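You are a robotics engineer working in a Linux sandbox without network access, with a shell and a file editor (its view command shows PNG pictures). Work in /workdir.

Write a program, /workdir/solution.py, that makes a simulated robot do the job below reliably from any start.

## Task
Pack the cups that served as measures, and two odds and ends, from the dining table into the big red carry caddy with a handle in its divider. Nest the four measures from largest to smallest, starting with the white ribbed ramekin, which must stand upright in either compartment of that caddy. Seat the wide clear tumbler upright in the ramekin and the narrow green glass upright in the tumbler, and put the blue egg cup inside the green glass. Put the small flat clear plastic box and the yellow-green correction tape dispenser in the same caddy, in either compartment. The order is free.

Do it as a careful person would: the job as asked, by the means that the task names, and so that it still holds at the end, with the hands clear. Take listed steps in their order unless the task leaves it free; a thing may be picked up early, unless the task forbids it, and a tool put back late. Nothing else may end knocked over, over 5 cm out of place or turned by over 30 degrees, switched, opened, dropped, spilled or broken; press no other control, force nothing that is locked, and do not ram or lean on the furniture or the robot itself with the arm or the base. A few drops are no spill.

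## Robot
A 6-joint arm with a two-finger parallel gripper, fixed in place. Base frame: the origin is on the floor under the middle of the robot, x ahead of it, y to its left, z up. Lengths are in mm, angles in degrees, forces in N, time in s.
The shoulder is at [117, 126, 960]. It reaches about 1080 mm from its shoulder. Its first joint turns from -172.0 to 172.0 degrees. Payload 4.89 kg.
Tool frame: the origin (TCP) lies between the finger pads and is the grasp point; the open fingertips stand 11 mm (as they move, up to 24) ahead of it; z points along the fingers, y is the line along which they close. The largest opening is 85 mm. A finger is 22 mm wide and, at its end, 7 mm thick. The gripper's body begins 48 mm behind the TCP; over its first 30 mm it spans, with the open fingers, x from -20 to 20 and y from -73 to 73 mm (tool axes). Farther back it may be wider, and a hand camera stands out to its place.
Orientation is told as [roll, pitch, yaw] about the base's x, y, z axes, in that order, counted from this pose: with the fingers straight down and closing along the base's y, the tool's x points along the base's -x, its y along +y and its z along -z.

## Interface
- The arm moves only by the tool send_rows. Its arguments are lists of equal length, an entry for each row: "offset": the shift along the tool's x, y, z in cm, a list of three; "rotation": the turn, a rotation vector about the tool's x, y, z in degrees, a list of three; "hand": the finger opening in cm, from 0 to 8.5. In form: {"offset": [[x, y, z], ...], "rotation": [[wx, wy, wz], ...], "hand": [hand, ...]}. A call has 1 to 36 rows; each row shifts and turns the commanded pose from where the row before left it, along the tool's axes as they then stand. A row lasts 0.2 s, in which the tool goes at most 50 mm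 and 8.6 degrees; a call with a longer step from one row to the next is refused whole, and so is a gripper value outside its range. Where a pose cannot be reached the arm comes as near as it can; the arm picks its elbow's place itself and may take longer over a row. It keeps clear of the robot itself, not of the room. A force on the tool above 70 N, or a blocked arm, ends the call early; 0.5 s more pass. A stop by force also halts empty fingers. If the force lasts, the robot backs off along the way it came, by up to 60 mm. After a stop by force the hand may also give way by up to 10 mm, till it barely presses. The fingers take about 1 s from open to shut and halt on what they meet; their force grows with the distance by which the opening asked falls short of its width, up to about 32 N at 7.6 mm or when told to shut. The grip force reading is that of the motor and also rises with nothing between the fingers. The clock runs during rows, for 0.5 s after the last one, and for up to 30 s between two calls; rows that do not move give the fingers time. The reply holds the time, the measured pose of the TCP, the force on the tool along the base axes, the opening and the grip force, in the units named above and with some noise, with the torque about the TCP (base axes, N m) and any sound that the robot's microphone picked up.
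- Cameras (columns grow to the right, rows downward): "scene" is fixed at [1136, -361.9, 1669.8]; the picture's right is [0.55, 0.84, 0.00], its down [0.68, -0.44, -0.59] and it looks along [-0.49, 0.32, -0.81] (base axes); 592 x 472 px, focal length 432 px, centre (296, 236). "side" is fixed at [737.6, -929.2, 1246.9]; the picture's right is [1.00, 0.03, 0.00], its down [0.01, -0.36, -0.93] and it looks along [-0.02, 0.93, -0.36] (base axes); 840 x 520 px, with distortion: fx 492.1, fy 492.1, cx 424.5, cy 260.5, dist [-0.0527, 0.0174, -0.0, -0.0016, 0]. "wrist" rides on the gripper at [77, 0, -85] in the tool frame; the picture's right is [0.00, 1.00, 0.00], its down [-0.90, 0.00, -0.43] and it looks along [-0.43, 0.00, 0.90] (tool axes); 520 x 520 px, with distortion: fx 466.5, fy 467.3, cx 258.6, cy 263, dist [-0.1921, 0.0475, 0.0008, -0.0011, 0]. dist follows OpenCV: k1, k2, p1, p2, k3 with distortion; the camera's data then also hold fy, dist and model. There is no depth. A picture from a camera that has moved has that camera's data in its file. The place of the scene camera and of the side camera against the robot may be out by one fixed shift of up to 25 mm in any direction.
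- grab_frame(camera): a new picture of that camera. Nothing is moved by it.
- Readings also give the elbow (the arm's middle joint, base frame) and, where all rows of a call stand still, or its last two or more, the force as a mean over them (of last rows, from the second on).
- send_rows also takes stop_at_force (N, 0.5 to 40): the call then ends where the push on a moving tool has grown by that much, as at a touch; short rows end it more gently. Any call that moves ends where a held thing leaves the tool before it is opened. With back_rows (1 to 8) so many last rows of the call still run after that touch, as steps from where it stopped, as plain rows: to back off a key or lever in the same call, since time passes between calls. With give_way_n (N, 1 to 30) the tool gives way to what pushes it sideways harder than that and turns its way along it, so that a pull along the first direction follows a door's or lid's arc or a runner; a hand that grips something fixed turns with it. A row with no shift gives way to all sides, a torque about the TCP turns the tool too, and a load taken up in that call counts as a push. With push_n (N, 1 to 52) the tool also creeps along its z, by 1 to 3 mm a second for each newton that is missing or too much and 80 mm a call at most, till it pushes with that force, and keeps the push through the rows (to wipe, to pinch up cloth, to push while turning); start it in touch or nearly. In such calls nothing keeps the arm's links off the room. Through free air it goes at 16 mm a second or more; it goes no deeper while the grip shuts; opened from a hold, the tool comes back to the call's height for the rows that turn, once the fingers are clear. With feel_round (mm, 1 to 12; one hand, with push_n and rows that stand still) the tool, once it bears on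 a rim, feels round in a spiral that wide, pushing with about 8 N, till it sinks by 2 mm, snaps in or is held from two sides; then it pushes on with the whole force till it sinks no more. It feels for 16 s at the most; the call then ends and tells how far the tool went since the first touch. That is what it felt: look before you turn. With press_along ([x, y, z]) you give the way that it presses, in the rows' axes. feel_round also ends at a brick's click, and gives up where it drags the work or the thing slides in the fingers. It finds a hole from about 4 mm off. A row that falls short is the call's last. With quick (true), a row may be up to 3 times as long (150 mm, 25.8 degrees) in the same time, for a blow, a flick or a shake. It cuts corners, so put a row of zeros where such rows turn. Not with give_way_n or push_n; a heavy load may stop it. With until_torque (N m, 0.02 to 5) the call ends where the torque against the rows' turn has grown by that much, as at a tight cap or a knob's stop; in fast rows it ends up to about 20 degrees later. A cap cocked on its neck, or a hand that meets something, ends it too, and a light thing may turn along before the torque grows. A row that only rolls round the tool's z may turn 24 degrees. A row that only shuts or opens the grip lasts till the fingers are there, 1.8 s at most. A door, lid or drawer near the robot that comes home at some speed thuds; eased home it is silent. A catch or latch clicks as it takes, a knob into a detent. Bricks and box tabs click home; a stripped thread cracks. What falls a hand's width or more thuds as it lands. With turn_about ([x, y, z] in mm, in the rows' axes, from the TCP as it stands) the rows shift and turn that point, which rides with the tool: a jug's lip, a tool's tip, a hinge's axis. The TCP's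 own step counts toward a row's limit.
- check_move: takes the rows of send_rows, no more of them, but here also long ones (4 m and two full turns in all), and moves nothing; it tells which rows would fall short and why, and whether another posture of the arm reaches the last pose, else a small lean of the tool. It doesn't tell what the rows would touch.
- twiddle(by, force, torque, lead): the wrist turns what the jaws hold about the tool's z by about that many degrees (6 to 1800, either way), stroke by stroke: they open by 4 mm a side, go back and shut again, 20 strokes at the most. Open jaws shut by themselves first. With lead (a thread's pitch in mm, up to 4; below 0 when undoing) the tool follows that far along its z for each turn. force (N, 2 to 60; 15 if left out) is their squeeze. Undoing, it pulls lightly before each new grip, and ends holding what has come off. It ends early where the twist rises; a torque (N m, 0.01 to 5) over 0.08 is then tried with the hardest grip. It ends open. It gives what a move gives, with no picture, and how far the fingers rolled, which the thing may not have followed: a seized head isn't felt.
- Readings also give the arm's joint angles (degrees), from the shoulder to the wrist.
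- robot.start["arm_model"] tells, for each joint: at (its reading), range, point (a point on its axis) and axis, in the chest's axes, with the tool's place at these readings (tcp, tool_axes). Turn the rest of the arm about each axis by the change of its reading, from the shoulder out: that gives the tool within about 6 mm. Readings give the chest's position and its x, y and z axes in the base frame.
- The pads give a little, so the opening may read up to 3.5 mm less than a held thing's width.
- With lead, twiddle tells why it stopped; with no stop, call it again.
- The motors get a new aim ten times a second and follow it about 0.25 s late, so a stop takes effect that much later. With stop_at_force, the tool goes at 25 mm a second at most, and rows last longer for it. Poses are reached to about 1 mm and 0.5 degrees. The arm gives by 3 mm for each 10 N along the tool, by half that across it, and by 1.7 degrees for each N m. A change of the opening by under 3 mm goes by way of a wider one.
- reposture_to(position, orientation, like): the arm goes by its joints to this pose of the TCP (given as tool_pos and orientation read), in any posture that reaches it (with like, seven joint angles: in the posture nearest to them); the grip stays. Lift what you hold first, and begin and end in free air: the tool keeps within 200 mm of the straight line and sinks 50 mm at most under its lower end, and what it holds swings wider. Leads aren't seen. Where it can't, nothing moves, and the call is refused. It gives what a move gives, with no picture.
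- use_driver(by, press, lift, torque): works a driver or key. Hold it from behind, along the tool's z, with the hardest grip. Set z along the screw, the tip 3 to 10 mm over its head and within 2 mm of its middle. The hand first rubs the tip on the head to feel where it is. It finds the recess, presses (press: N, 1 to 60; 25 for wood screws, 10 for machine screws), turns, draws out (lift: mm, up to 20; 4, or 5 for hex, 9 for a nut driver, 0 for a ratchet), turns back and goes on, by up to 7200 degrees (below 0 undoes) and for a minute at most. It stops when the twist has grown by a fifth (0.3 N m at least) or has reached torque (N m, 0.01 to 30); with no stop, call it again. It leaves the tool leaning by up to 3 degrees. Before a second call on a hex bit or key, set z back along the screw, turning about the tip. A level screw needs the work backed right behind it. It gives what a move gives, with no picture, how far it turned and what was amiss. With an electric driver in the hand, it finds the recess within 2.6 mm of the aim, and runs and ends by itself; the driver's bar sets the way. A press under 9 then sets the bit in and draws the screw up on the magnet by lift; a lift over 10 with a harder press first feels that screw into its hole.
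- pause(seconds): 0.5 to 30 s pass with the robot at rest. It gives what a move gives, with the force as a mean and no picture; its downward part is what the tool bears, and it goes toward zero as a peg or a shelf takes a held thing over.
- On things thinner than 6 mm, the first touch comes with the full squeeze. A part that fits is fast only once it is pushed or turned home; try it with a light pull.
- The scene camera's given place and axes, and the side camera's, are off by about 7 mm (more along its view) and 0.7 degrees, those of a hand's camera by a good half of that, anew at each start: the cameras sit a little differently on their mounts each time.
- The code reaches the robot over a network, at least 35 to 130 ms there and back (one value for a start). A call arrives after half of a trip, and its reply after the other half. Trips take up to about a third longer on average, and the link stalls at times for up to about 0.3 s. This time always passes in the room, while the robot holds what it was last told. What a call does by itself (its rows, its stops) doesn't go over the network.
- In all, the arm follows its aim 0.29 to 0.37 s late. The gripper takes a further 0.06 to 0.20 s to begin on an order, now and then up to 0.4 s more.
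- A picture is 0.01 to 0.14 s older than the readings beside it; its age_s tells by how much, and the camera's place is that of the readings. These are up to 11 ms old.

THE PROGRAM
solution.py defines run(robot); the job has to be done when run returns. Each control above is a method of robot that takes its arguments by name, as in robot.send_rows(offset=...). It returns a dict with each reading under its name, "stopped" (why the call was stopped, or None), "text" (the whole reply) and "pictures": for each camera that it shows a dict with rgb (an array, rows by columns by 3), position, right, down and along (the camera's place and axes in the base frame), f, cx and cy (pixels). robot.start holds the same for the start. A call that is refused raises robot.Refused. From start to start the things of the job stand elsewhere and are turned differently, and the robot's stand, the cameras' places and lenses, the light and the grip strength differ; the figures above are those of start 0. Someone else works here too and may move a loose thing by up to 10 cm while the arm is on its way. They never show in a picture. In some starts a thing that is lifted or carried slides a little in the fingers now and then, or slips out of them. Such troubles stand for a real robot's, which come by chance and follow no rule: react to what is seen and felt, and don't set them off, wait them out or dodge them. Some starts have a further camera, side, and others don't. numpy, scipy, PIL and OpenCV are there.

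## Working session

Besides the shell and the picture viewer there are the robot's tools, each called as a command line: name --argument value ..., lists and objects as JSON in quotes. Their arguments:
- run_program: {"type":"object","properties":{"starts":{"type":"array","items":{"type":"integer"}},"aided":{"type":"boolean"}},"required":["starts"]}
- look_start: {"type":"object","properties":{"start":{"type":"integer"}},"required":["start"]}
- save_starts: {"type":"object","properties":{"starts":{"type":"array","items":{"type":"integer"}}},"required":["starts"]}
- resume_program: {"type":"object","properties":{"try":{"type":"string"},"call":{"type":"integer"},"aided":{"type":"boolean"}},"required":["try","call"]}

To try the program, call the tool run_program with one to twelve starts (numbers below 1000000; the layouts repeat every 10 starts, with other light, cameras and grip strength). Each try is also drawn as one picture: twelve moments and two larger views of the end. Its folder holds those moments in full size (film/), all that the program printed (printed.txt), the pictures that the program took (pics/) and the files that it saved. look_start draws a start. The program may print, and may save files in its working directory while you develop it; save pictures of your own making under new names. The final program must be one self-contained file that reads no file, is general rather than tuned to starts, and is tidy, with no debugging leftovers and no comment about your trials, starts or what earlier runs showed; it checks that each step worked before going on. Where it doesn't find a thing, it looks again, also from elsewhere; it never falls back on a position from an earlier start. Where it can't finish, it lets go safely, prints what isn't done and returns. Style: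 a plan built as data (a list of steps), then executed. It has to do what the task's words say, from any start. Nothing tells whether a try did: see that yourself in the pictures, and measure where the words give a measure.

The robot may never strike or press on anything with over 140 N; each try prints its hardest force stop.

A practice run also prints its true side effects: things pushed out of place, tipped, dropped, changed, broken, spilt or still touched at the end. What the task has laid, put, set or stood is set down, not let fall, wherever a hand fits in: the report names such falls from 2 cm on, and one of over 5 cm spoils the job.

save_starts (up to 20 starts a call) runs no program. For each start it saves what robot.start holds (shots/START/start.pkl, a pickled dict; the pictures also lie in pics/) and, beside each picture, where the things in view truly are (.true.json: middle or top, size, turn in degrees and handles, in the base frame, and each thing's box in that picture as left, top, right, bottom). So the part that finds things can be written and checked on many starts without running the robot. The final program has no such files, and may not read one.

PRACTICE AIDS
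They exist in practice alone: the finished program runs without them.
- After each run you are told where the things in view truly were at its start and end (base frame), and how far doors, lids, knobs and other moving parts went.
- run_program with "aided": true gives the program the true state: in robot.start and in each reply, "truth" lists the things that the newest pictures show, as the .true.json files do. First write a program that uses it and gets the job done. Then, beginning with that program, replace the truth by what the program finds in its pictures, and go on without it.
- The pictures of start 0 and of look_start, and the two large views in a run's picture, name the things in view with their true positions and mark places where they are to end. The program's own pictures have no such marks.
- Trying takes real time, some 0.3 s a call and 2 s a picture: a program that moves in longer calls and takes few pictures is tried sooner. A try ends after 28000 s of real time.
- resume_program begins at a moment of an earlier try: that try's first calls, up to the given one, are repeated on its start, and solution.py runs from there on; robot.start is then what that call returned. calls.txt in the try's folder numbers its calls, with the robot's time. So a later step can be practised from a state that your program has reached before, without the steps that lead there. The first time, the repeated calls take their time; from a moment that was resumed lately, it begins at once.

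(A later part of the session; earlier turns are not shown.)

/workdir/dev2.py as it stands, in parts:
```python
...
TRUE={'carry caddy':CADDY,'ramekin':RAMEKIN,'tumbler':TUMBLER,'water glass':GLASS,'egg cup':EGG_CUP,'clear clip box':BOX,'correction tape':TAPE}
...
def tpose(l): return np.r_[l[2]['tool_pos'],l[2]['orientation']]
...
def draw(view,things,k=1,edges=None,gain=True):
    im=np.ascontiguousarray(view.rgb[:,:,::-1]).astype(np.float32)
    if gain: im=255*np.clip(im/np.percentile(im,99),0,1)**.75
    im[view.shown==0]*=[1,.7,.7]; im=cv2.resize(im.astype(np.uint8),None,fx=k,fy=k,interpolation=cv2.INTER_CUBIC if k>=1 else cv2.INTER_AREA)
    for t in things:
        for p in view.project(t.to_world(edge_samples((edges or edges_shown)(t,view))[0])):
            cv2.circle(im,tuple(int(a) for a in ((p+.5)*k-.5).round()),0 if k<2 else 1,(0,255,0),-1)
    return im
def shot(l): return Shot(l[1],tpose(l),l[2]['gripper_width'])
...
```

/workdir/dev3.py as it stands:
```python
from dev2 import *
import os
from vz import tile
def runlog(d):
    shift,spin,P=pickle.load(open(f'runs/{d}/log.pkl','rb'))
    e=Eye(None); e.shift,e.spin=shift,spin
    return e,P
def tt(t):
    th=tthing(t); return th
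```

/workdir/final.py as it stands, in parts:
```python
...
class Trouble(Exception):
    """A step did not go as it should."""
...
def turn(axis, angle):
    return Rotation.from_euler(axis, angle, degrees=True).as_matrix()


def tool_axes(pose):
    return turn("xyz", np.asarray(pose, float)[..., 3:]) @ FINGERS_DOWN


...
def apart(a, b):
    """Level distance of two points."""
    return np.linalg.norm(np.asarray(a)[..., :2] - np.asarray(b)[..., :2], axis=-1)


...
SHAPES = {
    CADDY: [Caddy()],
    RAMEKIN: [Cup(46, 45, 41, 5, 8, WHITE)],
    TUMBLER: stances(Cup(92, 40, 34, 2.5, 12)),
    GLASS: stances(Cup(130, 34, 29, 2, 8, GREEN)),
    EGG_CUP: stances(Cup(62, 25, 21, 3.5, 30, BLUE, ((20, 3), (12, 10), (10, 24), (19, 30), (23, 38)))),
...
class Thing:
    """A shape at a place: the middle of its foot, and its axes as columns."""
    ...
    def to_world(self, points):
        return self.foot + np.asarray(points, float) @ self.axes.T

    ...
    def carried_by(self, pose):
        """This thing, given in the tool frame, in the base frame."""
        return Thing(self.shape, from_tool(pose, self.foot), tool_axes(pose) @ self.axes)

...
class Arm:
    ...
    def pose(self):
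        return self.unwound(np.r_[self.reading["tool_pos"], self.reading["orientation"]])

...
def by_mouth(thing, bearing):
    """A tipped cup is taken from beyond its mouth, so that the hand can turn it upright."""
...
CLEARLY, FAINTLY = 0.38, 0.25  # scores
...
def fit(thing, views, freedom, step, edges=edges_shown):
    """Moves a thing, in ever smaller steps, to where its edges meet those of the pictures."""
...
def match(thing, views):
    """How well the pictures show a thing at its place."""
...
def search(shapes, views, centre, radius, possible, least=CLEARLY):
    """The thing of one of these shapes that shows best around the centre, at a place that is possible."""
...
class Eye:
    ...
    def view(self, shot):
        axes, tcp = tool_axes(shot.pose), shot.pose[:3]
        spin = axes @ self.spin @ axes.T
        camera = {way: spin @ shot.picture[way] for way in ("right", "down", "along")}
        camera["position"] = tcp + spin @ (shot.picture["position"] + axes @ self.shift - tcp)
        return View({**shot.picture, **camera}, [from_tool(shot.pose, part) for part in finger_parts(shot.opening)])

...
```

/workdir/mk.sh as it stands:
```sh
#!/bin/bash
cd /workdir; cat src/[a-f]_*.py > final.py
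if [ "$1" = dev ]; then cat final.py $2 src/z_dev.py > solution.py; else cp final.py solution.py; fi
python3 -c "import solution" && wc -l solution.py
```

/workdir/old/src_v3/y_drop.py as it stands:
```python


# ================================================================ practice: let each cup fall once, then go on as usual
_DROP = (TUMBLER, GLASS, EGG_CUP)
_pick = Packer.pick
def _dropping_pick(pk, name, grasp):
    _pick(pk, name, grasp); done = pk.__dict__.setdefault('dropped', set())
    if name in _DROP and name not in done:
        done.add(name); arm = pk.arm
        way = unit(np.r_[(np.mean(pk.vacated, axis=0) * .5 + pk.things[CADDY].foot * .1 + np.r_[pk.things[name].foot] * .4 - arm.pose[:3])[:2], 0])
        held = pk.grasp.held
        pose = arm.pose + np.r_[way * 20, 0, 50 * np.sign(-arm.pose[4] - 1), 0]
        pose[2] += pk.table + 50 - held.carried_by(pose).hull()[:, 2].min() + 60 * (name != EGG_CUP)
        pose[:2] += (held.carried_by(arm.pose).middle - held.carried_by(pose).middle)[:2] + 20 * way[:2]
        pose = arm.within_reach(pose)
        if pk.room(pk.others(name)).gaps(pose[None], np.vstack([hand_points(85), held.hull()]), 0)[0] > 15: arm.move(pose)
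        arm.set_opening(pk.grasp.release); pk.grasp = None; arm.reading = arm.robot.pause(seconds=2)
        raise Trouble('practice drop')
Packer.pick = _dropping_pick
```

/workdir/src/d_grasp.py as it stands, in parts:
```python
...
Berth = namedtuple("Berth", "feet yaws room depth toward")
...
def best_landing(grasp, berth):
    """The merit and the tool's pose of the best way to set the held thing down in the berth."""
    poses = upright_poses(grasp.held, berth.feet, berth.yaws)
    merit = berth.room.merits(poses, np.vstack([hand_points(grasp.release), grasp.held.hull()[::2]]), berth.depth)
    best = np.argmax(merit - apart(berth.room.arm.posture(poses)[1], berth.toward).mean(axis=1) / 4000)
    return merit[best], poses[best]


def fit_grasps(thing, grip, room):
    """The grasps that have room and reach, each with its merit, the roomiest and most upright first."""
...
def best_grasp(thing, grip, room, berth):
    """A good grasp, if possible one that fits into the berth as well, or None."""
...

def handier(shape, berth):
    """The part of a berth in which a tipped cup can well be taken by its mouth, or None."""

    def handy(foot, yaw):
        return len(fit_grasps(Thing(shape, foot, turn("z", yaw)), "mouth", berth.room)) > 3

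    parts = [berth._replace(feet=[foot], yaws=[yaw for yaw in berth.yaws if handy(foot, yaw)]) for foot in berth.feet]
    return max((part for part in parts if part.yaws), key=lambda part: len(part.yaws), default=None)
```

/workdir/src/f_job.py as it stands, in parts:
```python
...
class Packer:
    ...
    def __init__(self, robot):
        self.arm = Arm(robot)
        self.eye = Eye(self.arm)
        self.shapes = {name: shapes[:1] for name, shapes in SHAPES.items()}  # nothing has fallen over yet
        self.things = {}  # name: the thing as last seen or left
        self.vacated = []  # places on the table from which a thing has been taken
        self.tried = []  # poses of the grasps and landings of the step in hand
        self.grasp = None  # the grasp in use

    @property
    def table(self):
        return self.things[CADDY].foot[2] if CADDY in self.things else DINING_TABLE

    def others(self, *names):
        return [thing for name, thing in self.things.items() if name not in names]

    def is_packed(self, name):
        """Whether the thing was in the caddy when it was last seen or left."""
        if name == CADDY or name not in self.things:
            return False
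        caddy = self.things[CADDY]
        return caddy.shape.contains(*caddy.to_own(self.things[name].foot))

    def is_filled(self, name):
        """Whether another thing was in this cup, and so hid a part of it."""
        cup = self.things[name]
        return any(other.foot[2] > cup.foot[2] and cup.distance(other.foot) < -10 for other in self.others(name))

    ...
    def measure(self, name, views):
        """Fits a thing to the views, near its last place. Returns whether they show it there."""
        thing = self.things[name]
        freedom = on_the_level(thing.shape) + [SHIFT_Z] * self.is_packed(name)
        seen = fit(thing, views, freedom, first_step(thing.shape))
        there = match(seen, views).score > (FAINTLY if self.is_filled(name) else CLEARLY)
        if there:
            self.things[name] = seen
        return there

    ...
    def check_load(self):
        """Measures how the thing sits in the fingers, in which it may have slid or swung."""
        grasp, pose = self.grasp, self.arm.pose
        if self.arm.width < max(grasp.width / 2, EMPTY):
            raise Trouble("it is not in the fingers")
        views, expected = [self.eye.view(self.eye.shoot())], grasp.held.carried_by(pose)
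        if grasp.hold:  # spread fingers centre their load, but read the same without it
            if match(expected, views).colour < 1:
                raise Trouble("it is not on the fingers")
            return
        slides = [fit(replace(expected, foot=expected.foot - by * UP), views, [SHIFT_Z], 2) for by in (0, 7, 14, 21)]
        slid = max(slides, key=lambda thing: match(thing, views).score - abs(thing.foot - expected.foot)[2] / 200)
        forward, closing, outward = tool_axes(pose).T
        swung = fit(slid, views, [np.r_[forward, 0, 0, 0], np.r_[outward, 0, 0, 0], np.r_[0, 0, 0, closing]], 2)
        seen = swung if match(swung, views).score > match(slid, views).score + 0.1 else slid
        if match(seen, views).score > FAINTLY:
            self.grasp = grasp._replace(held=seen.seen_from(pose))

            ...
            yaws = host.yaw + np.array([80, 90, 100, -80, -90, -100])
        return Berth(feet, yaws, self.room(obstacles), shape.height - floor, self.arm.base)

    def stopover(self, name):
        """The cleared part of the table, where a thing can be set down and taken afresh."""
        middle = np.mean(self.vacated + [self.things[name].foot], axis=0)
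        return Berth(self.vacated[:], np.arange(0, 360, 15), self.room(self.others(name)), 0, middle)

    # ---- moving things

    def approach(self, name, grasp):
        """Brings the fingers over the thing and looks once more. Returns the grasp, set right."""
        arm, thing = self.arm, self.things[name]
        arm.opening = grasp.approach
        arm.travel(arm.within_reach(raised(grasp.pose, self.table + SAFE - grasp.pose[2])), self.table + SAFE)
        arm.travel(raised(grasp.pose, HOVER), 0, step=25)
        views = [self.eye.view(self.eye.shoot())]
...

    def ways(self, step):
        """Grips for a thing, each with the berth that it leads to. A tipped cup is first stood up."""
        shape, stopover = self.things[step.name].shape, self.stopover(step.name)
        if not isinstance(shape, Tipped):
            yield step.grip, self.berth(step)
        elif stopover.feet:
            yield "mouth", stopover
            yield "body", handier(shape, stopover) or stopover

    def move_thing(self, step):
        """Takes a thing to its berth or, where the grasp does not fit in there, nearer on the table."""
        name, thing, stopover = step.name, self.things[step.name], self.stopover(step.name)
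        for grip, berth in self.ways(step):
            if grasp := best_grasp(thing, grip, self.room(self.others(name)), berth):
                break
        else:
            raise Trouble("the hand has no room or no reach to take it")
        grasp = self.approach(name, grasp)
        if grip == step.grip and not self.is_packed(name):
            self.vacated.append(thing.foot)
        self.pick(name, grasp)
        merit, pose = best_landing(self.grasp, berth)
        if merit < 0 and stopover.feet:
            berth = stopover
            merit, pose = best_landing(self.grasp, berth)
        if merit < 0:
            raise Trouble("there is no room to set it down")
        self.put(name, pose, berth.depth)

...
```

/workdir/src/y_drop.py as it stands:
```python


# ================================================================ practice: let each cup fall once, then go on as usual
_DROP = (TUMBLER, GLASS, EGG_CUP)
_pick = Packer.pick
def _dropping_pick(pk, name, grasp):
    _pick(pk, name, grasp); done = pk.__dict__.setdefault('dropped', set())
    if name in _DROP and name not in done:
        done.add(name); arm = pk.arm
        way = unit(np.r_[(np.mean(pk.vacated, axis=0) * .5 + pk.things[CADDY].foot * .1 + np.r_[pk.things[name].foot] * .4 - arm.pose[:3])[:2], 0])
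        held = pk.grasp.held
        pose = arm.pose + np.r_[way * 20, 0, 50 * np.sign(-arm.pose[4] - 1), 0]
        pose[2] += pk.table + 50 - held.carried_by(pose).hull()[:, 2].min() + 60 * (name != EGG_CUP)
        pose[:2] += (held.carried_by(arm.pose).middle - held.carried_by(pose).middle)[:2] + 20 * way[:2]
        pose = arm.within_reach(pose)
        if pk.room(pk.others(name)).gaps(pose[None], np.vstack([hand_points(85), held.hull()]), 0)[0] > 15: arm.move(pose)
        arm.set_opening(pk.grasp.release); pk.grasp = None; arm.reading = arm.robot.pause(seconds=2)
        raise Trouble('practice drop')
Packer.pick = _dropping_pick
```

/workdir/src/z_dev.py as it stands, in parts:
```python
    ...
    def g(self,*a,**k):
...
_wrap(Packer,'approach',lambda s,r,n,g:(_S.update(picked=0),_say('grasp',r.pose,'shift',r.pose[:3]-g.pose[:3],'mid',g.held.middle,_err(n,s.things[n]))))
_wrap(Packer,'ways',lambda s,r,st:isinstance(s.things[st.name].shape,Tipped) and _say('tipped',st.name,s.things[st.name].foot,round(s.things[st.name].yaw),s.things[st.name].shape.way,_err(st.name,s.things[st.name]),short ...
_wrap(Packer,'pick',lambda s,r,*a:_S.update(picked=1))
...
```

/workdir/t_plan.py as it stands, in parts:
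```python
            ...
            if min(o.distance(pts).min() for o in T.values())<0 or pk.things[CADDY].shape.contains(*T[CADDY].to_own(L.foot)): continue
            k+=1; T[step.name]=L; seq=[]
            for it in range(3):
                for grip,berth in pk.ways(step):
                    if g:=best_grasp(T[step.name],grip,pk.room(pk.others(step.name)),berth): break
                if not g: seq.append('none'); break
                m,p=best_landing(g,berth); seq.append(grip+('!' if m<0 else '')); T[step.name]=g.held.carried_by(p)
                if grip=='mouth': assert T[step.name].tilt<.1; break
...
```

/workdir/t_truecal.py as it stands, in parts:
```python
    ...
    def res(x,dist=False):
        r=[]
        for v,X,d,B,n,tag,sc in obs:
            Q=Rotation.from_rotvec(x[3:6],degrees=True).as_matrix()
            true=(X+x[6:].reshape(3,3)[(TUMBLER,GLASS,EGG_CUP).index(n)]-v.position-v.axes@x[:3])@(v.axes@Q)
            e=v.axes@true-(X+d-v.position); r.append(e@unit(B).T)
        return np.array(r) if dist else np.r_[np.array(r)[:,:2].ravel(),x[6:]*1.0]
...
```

View /workdir/runs/016_start40/film.png

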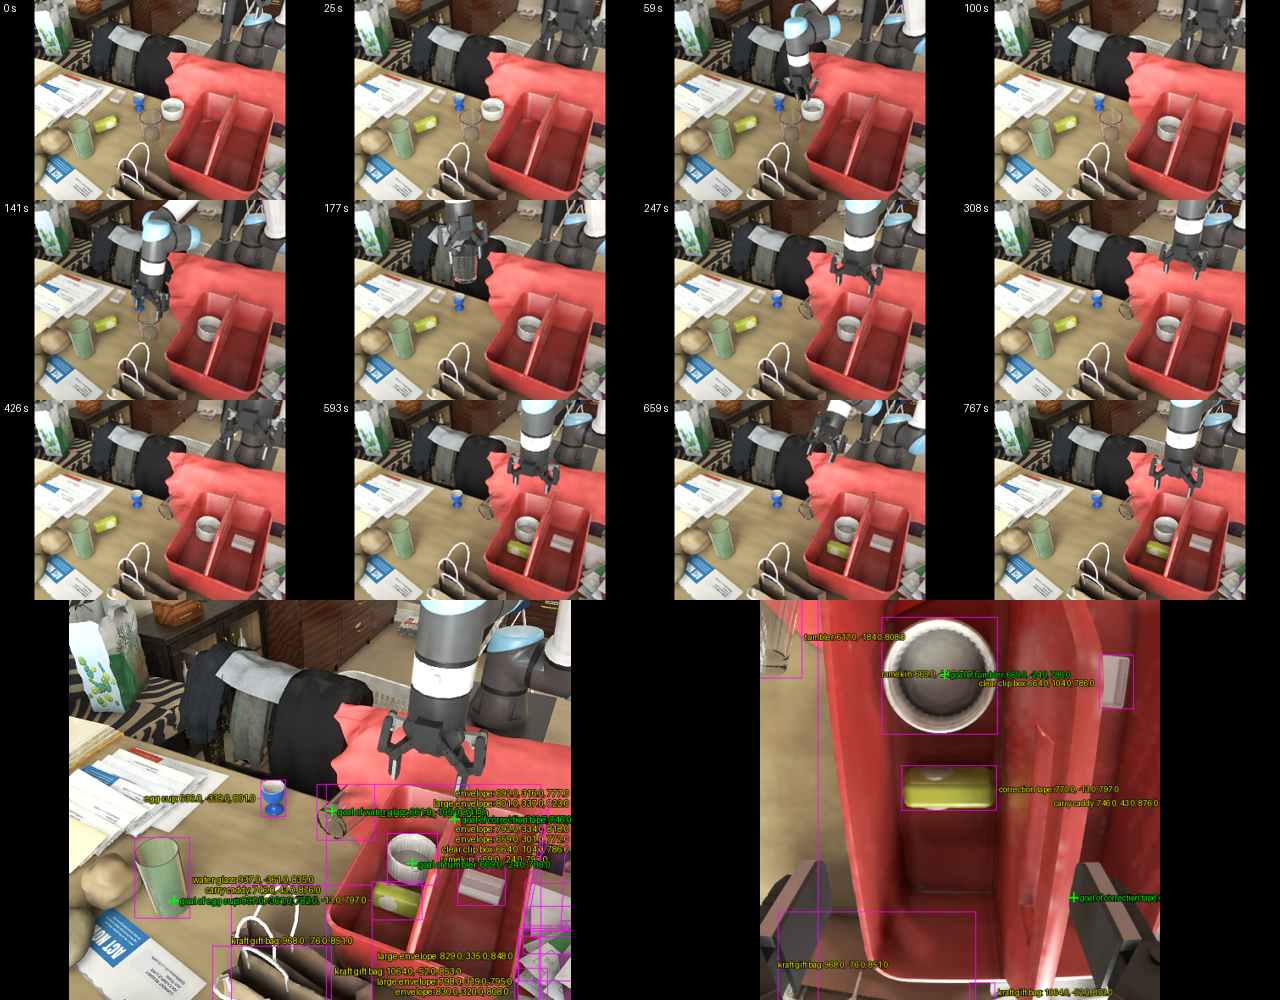

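```bash
cd /workdir; grep -H "left the tool" runs/01[1-6]_*/log.txt | sed 's/ *TROUBLE//; s/stopped in //; s/: the held.*one//; s/\/log.txt: */ /; s/runs\///' | cut -c1-150; ls -d runs/01[1-6]_* | wc -l; echo; grep -E "TROUBLE|tipped|grasp|landing|RESULT" runs/016_start42/log.txt | sed 's/^ *//' | cut -c1-150 | sed -n 28,40p; echo; grep -E "TROUBLE|tipped|grasp|landing|RESULT|sight tumb" runs/016_start43/log.txt | sed 's/^ *//' | cut -c1-150 | sed -n 4,18p
```

```text
012_start33 148.1 ['carry_out:green glass'] pick:green glass row 6 [ 431.9 -793.1  928.3    0.    -5.   -28.6] 0.0
013_start37 345.3 ['carry_out:correction tape'] put:correction tape row 11: the held thing left the tool; the commanded pose is now the measured on [ 
013_start47 185.7 ['carry_out:green glass'] pick:green glass row 8 [ 870.4 -270.8 1128.3   -0.4  -10.3   17.8] 0.0
014_start41 71.3 ['drop:tumbler'] pick:tumbler row 8 [ 761.1 -147.2 1095.     0.1  -10.2   22.2] 0.0
015_start40 668.3 ['carry_out:tumbler'] pick:tumbler row 3 [ 715.2 -425.6  900.     0.1  -15.5  -27.8] 3.0
016_start40 124.5 ['carry_out:tumbler'] pick:tumbler row 6 [ 762.5 -199.4  887.4    0.    -9.6   18.2] 0.0
016_start40 149.1 ['carry_out:tumbler'] pick:tumbler row 6 [ 763.1 -204.6  888.7   -0.1  -10.1  -11.7] 0.2
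016_start42 135.4 ['carry_out:tumbler'] pick:tumbler row 8 [ 763.5 -249.4 1097.3    0.   -10.    14.9] 0.0
36

595.1 tipped egg cup [ 622.6 -240.7  770.2] 164 -1 err[ 1.6 -0.7  1.2] tilt88
599.8 grasp [ 643.4 -246.3  798.7    0.    35.   343.9] shift [-0.2  0.5  0. ] mid [14.9 -0.  17.1] err[ 1.3 -0.2  1.2] tilt88
608.5 landing 1.0 [ 952.9 -325.2  824.5   -0.   -43.9  -15. ]
641.9 TROUBLE ['carry_out:egg cup'] move_thing:egg cup the hand has no room or no reach to take it [ 857.9 -286.3 1021.5    0.     1.7  -27.9] 84.9
649.8 TROUBLE ['carry_out:egg cup'] move_thing:egg cup the hand has no room or no reach to take it [ 864.2 -288.9 1021.6   -0.3    1.8  -28. ] 84.9
657.6 TROUBLE ['carry_out:egg cup'] move_thing:egg cup the hand has no room or no reach to take it [ 855.1 -283.  1022.3   -0.2    2.3  -27.9] 84.9
665.5 TROUBLE ['carry_out:egg cup'] move_thing:egg cup the hand has no room or no reach to take it [ 859.9 -285.7 1020.4   -0.3    1.8  -27.8] 84.9
673.9 TROUBLE ['carry_out:egg cup'] move_thing:egg cup the hand has no room or no reach to take it [ 859.3 -288.  1022.8   -0.1    1.6  -28. ] 84.9
681.5 RESULT egg cup the hand has no room or no reach to take it
692.9 grasp [ 636.1 -487.2  798.4    0.   -10.     4.6] shift [0.2 0.2 0. ] mid [ 3.1  0.  16.9] err[ 1.1 -0.2  0.2] tilt0
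704.0 landing 0.66 [660.5  58.3 802.4   0.  -10.  -90.1]
742.3 RESULT clear box None
753.5 grasp [ 842.4 -371.4  805.5    0.   -10.   343. ] shift [-0.8  0.   0. ] mid [ 0.   0.  12.9] err[ 0.6 -0.   0.8] tilt0

110.3 sight tumbler True 0.77 [ 466.2 -677.9  768.8] err[-0.8  1.1 -1.2] tilt0
114.6 grasp [ 468.1 -680.2  847.1    0.   -10.   -38.8] shift [ 0.  -0.8  0. ] mid [ 8.  -0.  31.4] err[-0.8  0.3 -1.2] tilt0
131.2 TROUBLE ['carry_out:tumbler'] pick:tumbler practice drop [ 438.2 -600.8  952.6    0.7   40.1  -38.6] 85.0
142.6 sight tumbler False 0.05 [ 466.2 -678.7  768.8] err[ 105.2 -140.7   -8.2] tilt59
221.8 sight tumbler False 0.24 [ 572.6 -525.8  768.5] err[211.6  12.2 -14.5] tilt59
226.0 sight tumbler True 0.72 [ 524.8 -470.8  750.9] err[163.8  67.2 -26.1] tilt59
226.0 TROUBLE ['carry_out:tumbler'] move_thing:tumbler the hand has no room or no reach to take it [ 508.2 -453.8 1019.8    0.1    1.7  -45.2] 85.0
231.8 sight tumbler True 0.71 [ 525.1 -471.   749.8] err[164.1  67.  -27.2] tilt59
231.8 TROUBLE ['carry_out:tumbler'] move_thing:tumbler the hand has no room or no reach to take it [ 502.4 -448.1 1018.3   -0.3    1.6  -45. ] 85.0
239.8 sight tumbler True 0.70 [ 524.4 -470.1  743.6] err[163.4  67.9 -33.4] tilt59
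239.8 TROUBLE ['carry_out:tumbler'] move_thing:tumbler the hand has no room or no reach to take it [ 501.1 -447.3 1016.5    0.     1.9  -45. ] 85.0
247.6 sight tumbler True 0.70 [ 524.2 -469.9  743.9] err[163.2  68.1 -33.1] tilt59
247.6 TROUBLE ['carry_out:tumbler'] move_thing:tumbler the hand has no room or no reach to take it [ 501.  -445.6 1019.3   -0.1    2.   -45. ] 85.0
253.4 sight tumbler True 0.71 [ 524.4 -470.1  743.6] err[163.4  67.9 -33.4] tilt59
253.4 TROUBLE ['carry_out:tumbler'] move_thing:tumbler the hand has no room or no reach to take it [ 499.4 -446.  1017.8   -0.1    1.4  -45. ] 85.0
```

```bash
cd /workdir; awk '$1>425 && $1<660' runs/016_start44/log.txt | grep -E "TROUBLE|tipped|grasp|landing|load|feel|opening|match" | sed 's/^ *//' | cut -c1-150 | grep -v "^[0-9.]* *match.*/[12]\.[0-9]/c.*769" | head -70
```

```text
426.2 tipped green glass [ 671.4 -132.6  769. ] 7 1 err[1.4 0.4 0. ] tilt89
431.4 grasp [ 724.  -125.5  800.9    0.    35.     6.7] shift [-0.8  0.8  0. ] mid [43.8 -0.  31.2] err[0.6 1.2 0. ] tilt89
435.1 feel False left [-0.6 -0.8  0.2  0.3  0.4 -0. ]
437.0 opening 0 67.3 31.1
441.2    match 0.03/0.7/c1.6 [ 606.4 -138.5 1014.4] tilt 88.0
441.2    match 0.03/0.7/c1.6 [ 606.4 -138.5 1014.4] tilt 88.0
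441.2    match 0.03/0.7/c1.6 [ 606.4 -138.5 1014.4] tilt 88.0
441.2    match -0.02/1.0/c1.7 [ 606.4 -138.5  980.4] tilt 88.0
441.2    match 0.13/0.8/c1.7 [ 608.7 -138.2 1011.9] tilt 94.1
441.2    match 0.03/0.7/c1.6 [ 606.4 -138.5 1014.4] tilt 88.0
441.2    match 0.03/0.7/c1.6 [ 606.4 -138.5 1014.4] tilt 88.0
441.2 load green glass mid [43.8 -0.  31.2] tilt 88.0 err[-8.1 -2.8 29.7] tilt60
441.2 landing 1.0 [ 671.3 -130.8  887.7    0.   -52.8  195. ]
458.0 feel False left [-0.2  0.4 -0.  -0.3  0.4  0.5]
458.0    match -0.03/0.6/c2.0 [ 673.4 -129.4  797.5] tilt 0.4
458.0    match 0.15/0.5/c1.8 [ 673.4 -129.4  789. ] tilt 0.4
458.0    match 0.15/0.5/c1.8 [ 673.4 -129.4  789. ] tilt 0.4
458.0    match 0.02/0.4/c1.3 [ 673.4 -129.4  779.2] tilt 0.4
458.0    match 0.10/0.6/c1.8 [ 671.6 -129.9  789.4] tilt 0.8
458.0    match 0.15/0.5/c1.8 [ 673.4 -129.4  789. ] tilt 0.4
458.0    match 0.15/0.5/c1.8 [ 673.4 -129.4  789. ] tilt 0.4
458.0 load green glass mid [43.8 -0.  31.2] tilt 0.4 err[28.   9.3 -7. ] tilt27
461.4 feel True left [-0.7  1.2 11.1  0.2 -0.2 -0.4]
463.1 opening 79 79.2 0.0
474.9    match 0.72/2.0/c2.0 [711.6  36.4 782.1] tilt 0.0
483.2 tipped green glass [ 702.4 -119.6  769. ] 19 1 err[0.4 0.4 1. ] tilt88
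493.1 grasp [ 704.3 -118.5  808.6    0.     0.   199.5] shift [-1.8 -0.2  0. ] mid [-3.9  0.   5.6] err[-1.4  0.1  1. ] tilt88
497.9 feel False left [-0.9  0.8 -0.4  0.  -0.3  0.4]
499.8 opening 0 63.7 31.3
504.2    match -0.04/0.6/c2.2 [ 701.9 -118.4 1026.9] tilt 0.3
504.2    match -0.04/0.6/c2.2 [ 701.9 -118.4 1026.9] tilt 0.3
504.2    match -0.02/0.6/c2.3 [ 701.9 -118.4 1020.6] tilt 0.3
504.2    match 0.31/0.7/c2.3 [ 701.9 -118.4 1015.1] tilt 0.3
504.2    match 0.52/0.6/c2.3 [ 702.8 -118.2 1021.4] tilt 0.7
504.2    match 0.31/0.7/c2.3 [ 701.9 -118.4 1015.1] tilt 0.3
504.2    match 0.52/0.6/c2.3 [ 702.8 -118.2 1021.4] tilt 0.7
504.2 load green glass mid [-2.7  0.   4.6] tilt 0.7 err[-0.8 -0.2  2.4] tilt88
504.2 landing 1.0 [ 674.2 -132.6  807.7    0.     0.6  480. ]
522.7 feel False left [-2.   0.8  0.4  0.2  0.3 -0. ]
522.7    match 0.54/0.6/c2.7 [ 670.8 -129.8  800.4] tilt 0.4
522.7    match 0.54/0.6/c2.7 [ 670.8 -129.8  800.4] tilt 0.4
522.7    match 0.54/0.6/c2.7 [ 670.8 -129.8  800.4] tilt 0.4
522.7    match -0.01/0.8/c2.7 [ 670.8 -129.8  782.7] tilt 0.4
522.7    match 0.49/0.6/c2.7 [ 669.3 -127.   802. ] tilt 2.9
522.7    match 0.54/0.6/c2.7 [ 670.8 -129.8  800.4] tilt 0.4
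522.7    match 0.54/0.6/c2.7 [ 670.8 -129.8  800.4] tilt 0.4
522.7 load green glass mid [-2.7  0.   3.6] tilt 0.4 err[-0.2  0.5  3.4] tilt87
525.8 feel True left [ 0.6 -0.8 14.6 -0.  -0.1  0. ]
527.5 opening 75 75.5 0.1
539.0    match 0.72/2.0/c2.0 [712.3  35.6 782.3] tilt 0.0
542.6 tipped green glass [ 675.9 -131.6  769. ] -60 1 err[-0.1 -0.6  0. ] tilt89
547.5 grasp [ 702.1 -178.   800.9    0.    35.   -60.2] shift [-0.5  0.2  0. ] mid [43.8  0.  31.2] err[-0.6 -0.3  0. ] tilt89
552.3 feel False left [-0.1  0.2  0.3  0.  -0.1 -0.2]
554.2 opening 0 67.3 31.4
558.5    match -0.02/0.5/c2.2 [ 643.7  -73.9 1021.5] tilt 87.9
558.5    match 0.10/0.8/c2.6 [ 643.7  -73.9 1005.8] tilt 87.9
558.5    match 0.10/0.8/c2.6 [ 643.7  -73.9 1005.8] tilt 87.9
558.5    match 0.13/1.0/c2.6 [643.7 -73.9 982.8] tilt 87.9
558.5    match 0.20/0.9/c2.6 [ 644.9  -76.  1000.4] tilt 93.2
558.5    match 0.10/0.8/c2.6 [ 643.7  -73.9 1005.8] tilt 87.9
558.5    match 0.10/0.8/c2.6 [ 643.7  -73.9 1005.8] tilt 87.9
558.5 load green glass mid [43.8  0.  31.2] tilt 87.9 err[-2.1  3.6 22.7] tilt68
558.5 landing 1.0 [ 945.9 -161.7  887.5   -0.   -52.8   45. ]
573.8 feel False left [ 1.  -0.8 -1.3  0.3  0.1 -0.1]
573.8    match 0.17/0.5/c2.4 [ 945.3 -163.5  794.7] tilt 0.2
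573.8    match 0.15/0.5/c2.3 [ 945.3 -163.5  791.7] tilt 0.2
573.8    match 0.15/0.5/c2.3 [ 945.3 -163.5  791.7] tilt 0.2
573.8    match 0.15/0.5/c2.3 [ 945.3 -163.5  791.7] tilt 0.2
573.8    match 0.37/0.5/c2.3 [ 938.7 -170.2  792.8] tilt 4.7
573.8    match 0.17/0.5/c2.4 [ 945.3 -163.5  794.7] tilt 0.2
```

```bash
cd /workdir; cat > t_sag.py <<'E'
from dev3 import *
import re
INV={v:k for k,v in TRUE.items()}
ims=[]
for d in sorted(glob.glob('runs/01[56]_*')):
    e,P=runlog(d[5:]); lines=open(d+'/log.txt').read().split('\n'); mouth=None
    for l in lines:
        m=re.search(r' grasp \[([^\]]*)\]',l)
        if m: g=np.array(m.group(1).split(),float); mouth=g[4] if g[4]>34 and tipped else None; tipped=False
        if ' tipped ' in l: tipped=True
        if 'survey' in l: tipped=False
        m=re.search(r' pic (\d+) wrist',l)
        if m and mouth and 'check_load' in P[int(m.group(1))][0]:
            L=P[int(m.group(1))]; n=L[0].split('/')[0].split(':')[1]; pose=tpose(L)
            held=[g for g in by_mouth(Thing(SHAPES[n][1],np.array([700,0,770.])),0) if abs(g.pose[0,4]-mouth)<1][0].held
            t=[t for t in L[3] if t['name']==INV[n]]
            V=[e.view(shot(L))]; f,c,o=tool_axes(pose).T; res=[]
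            for a in range(0,-61,-12):
                s=fit(held.carried_by(pose+[0,0,0,0,a,0]),V,[np.r_[f,0,0,0],np.r_[o,0,0,0],np.r_[0,0,0,c]],2); res.append((match(s,V).score,s))
            b=max(res,key=lambda r:r[0])[1]
            print(d[5:],m.group(1),n[:5],f'exp {held.carried_by(pose).tilt:.0f} true',t and t[0]['tilt'],' '.join(f'{r[0]:.2f}@{r[1].tilt:.0f}' for r in res),t and (b.middle-t[0]['centre']).round())
            ims.append(draw(V[0],[b],0.6))
ims+=[0*ims[0]]*(-len(ims)%5)
cv2.imwrite('t_sag.png',np.vstack([np.hstack(ims[i:i+5]) for i in range(0,len(ims),5)]))
E
python t_sag.py
```

```text
015_start40 112 tumbl exp 86 true 87 0.46@86 -0.03@79 0.52@65 0.48@64 0.28@22 0.19@27 [ -9.  -4. -17.]
015_start40 113 tumbl exp 1 true 1 0.56@1 0.31@15 0.49@22 0.49@20 0.14@53 0.08@60 [ 1.  0. -0.]
015_start47 58 green exp 88 true 86 0.59@86 -0.02@79 0.47@66 0.46@68 0.13@31 0.16@25 [ 0. -1. -1.]
015_start47 59 green exp 0 true 2 0.45@1 0.14@14 0.43@20 0.26@28 0.01@43 0.13@71 [ 2. -3.  1.]
015_start47 82 egg c exp 86 true 86 0.61@77 0.61@77 0.61@77 0.14@36 0.26@12 0.17@9 [1. 1. 3.]
015_start47 83 egg c exp 9 true 9 0.52@1 0.58@0 0.56@0 0.09@26 0.11@63 0.19@67 [4. 1. 3.]
016_start42 88 green exp 88 true 89 0.64@88 0.14@75 0.40@68 0.41@65 0.08@35 0.09@31 [ 1.  0. -1.]
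016_start42 89 green exp 1 true 1 0.51@1 0.18@13 0.40@19 0.01@47 0.06@54 0.21@79 [ 1. -0.  0.]
016_start42 119 egg c exp 86 true 87 0.60@79 0.60@79 0.60@79 0.02@58 0.03@16 0.14@13 [ 2. -1.  3.]
016_start42 120 egg c exp 8 true 8 0.55@0 0.54@0 0.13@23 0.13@23 0.34@63 0.03@68 [-3.  1.  2.]
016_start44 44 tumbl exp 86 true 84 0.19@83 0.57@73 0.33@69 0.32@69 0.08@27 0.08@27 [-8.  0. -3.]
016_start44 45 tumbl exp 0 true 4 0.13@1 0.43@13 0.32@21 0.32@21 0.23@60 0.24@60 [3. 2. 7.]
016_start44 88 green exp 88 true 60 0.24@103 0.01@74 0.41@59 0.39@59 0.38@58 0.08@29 [ 2. -2. -5.]
016_start44 89 green exp 0 true 27 0.17@7 -0.02@14 0.46@28 0.46@28 0.28@33 0.15@55 [-2.  1.  0.]
016_start44 104 green exp 88 true 68 0.19@89 0.53@68 0.55@67 0.54@68 0.10@40 0.12@33 [ 0. -1. -1.]
016_start44 105 green exp 0 true 23 0.37@5 0.26@18 0.54@23 0.54@23 0.22@46 0.21@49 [1. 1. 0.]
016_start44 113 green exp 88 true 70 0.34@88 0.43@74 0.57@68 0.57@68 -0.02@44 0.13@39 [-3.  0. -6.]
016_start44 114 green exp 0 true 18 0.12@1 0.37@11 0.28@19 0.19@38 0.16@43 0.05@54 [ 2. 10.  4.]
```

View /workdir/t_sag.png

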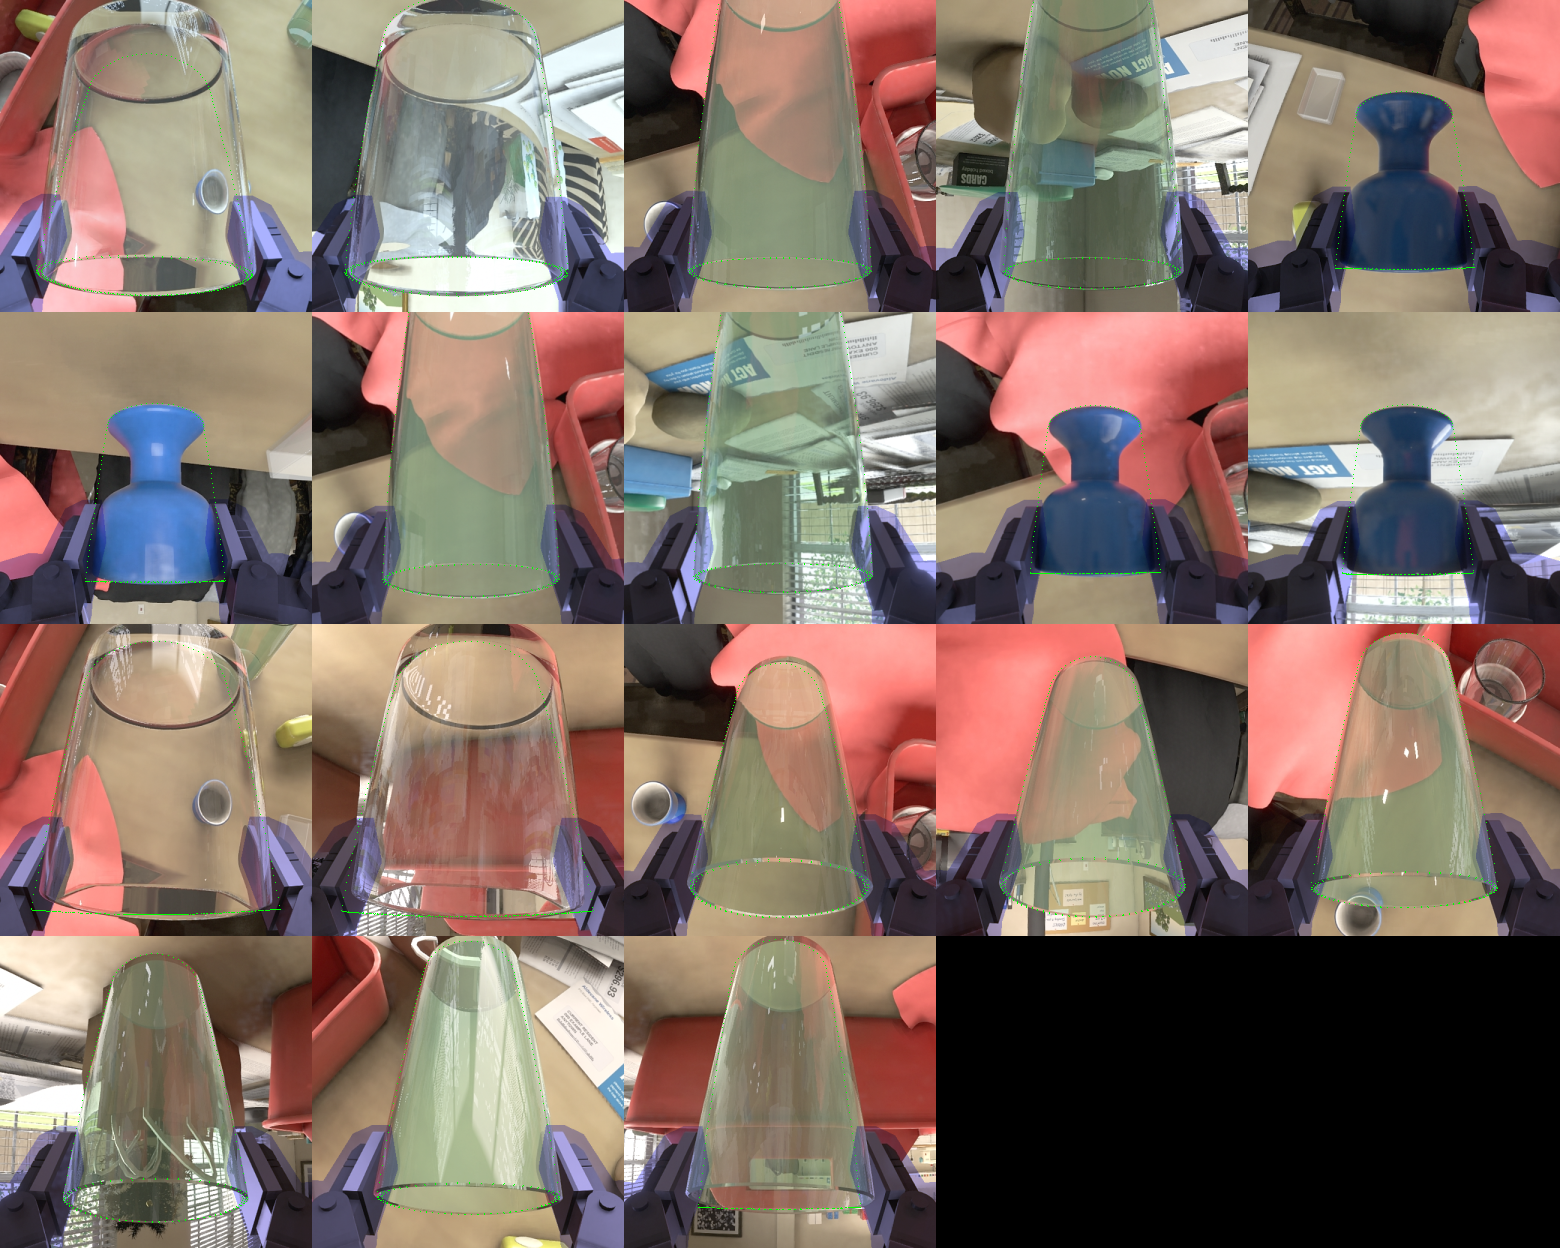

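```bash
cd /workdir; python - <<'E'
p='src/d_grasp.py'; s=open(p).read()
old=s[s.index("def handier("):]
new='''def handier(shape, berth):
    """The berth narrowed to one place where a tipped cup can be taken by its mouth, from the cleared side."""
    places = [Thing(shape, foot, turn("z", yaw)) for foot in berth.feet for yaw in berth.yaws]
    for place in sorted(places, key=lambda place: apart(place.to_world([100 * shape.way, 0, 0]), berth.toward)):
        if len(fit_grasps(place, "mouth", berth.room)) > 3:
            return berth._replace(feet=[place.foot], yaws=[place.yaw])
    return berth


'''
s=s.replace(old,new); open(p,'w').write(s)

p='src/f_job.py'; s=open(p).read()
def rep(a,b):
    global s
    assert s.count(a)==1,a
    s=s.replace(a,b)
rep('''        self.grasp = None  # the grasp in use
''','''        self.grip = None  # the kind of grip that was tried last
        self.grasp = None  # the grasp in use
''')
rep('''        there = match(seen, views).score > (FAINTLY if self.is_filled(name) else CLEARLY)
''','''        sunk = self.is_packed(name) and seen.foot[2] < self.table - 12
        there = not sunk and match(seen, views).score > (FAINTLY if self.is_filled(name) else CLEARLY)
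''')
rep('''        forward, closing, outward = tool_axes(pose).T
        swung = fit(slid, views, [np.r_[forward, 0, 0, 0], np.r_[outward, 0, 0, 0], np.r_[0, 0, 0, closing]], 2)
''','''        sagged = [grasp.held.carried_by(pose - [0, 0, 0, 0, by, 0]) for by in (12, 24, 36) if expected.tilt > 45]
        forward, closing, outward = tool_axes(pose).T
        freedom = [np.r_[forward, 0, 0, 0], np.r_[outward, 0, 0, 0], np.r_[0, 0, 0, closing]]
        swung = max((fit(thing, views, freedom, 2) for thing in [slid, *sagged]),
                    key=lambda thing: match(thing, views).score)
''')
old=s[s.index("    def stopover(self, name):"):s.index("    # ---- moving things")]
rep(old,'''    def stopover(self, step):
        """The cleared part of the table, where a thing can be set down and taken afresh."""
        room, shape = self.room(self.others(step.name)), SHAPES[step.name][0]
        feet = [foot for foot in self.vacated if fit_grasps(Thing(shape, foot), step.grip, room)]
        middle = np.mean(self.vacated + [self.things[step.name].foot], axis=0)
        return Berth(feet, np.arange(0, 360, 15), room, 0, middle)

''')
old=s[s.index("    def ways(self, step):"):s.index("        grasp = self.approach(name, grasp)")]
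rep(old,'''    def ways(self, step, stopover):
        """Grips for a thing, each with the berth that it leads to. A tipped cup is first stood up."""
        shape = self.things[step.name].shape
        if not isinstance(shape, Tipped):
            return [(step.grip, self.berth(step))]
        ways = [("mouth", stopover), ("body", handier(shape, stopover))] if stopover.feet else []
        return sorted(ways, key=lambda way: way[0] == self.grip)

    def move_thing(self, step):
        """Takes a thing to its berth or, where the grasp does not fit in there, nearer on the table."""
        name, thing, stopover = step.name, self.things[step.name], self.stopover(step)
        for grip, berth in self.ways(step, stopover):
            if grasp := best_grasp(thing, grip, self.room(self.others(name)), berth):
                break
        else:
            raise Trouble("the hand has no room or no reach to take it")
        self.grip = grip
''')
open(p,'w').write(s)
s=open('src/z_dev.py').read().replace("lambda s,r,st:isinstance(s.things[st.name].shape,Tipped)","lambda s,r,st,*a:isinstance(s.things[st.name].shape,Tipped)"); open('src/z_dev.py','w').write(s)
s=open('t_plan.py').read().replace("pk.ways(step):","pk.ways(step,pk.stopover(step)):").replace("m,p=best_landing(g,berth); seq.append","pk.grip=grip; m,p=best_landing(g,berth); seq.append").replace("k+=1; T[step.name]=L","k+=1; pk.grip=None; T[step.name]=L"); open('t_plan.py','w').write(s)
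E
time python t_plan.py
```

```text
{'tumbler': {'mouth': 18, 'body mouth': 19, 'body! mouth': 1, 'none': 2}, 'green glass': {'body mouth': 30, 'none': 1, 'mouth': 7, 'body! mouth': 2}, 'egg cup': {'mouth': 26, 'body mouth': 13, 'none': 1}}
real	1m10.877s
user	1m9.099s
sys	0m1.483s
```

```bash
cd /workdir; ./mk.sh; awk 'length>120{print FILENAME": "FNR": "length}' solution.py; python -m pyflakes solution.py 2>&1 | head; python - <<'E'
import ast,re
s=open('/workdir/solution.py').read(); t=ast.parse(s)
names=set()
for n in ast.walk(t):
    if isinstance(n,(ast.FunctionDef,ast.ClassDef)): names.add(n.name)
    if isinstance(n,ast.Name) and isinstance(n.ctx,ast.Store): names.add(n.id)
    if isinstance(n,ast.alias): names.add((n.asname or n.name))
    if isinstance(n,ast.Attribute) and isinstance(n.ctx,ast.Store): names.add(n.attr)
print([n for n in names if len(re.findall(r'\b'+n+r'\b',s))<2])
E
./mk.sh dev src/y_drop.py
```

```text
1304 solution.py
solution.py: 1129: 122
python3.13: No module named pyflakes
['TIP_X', 'TIP_Y']
1396 solution.py
```

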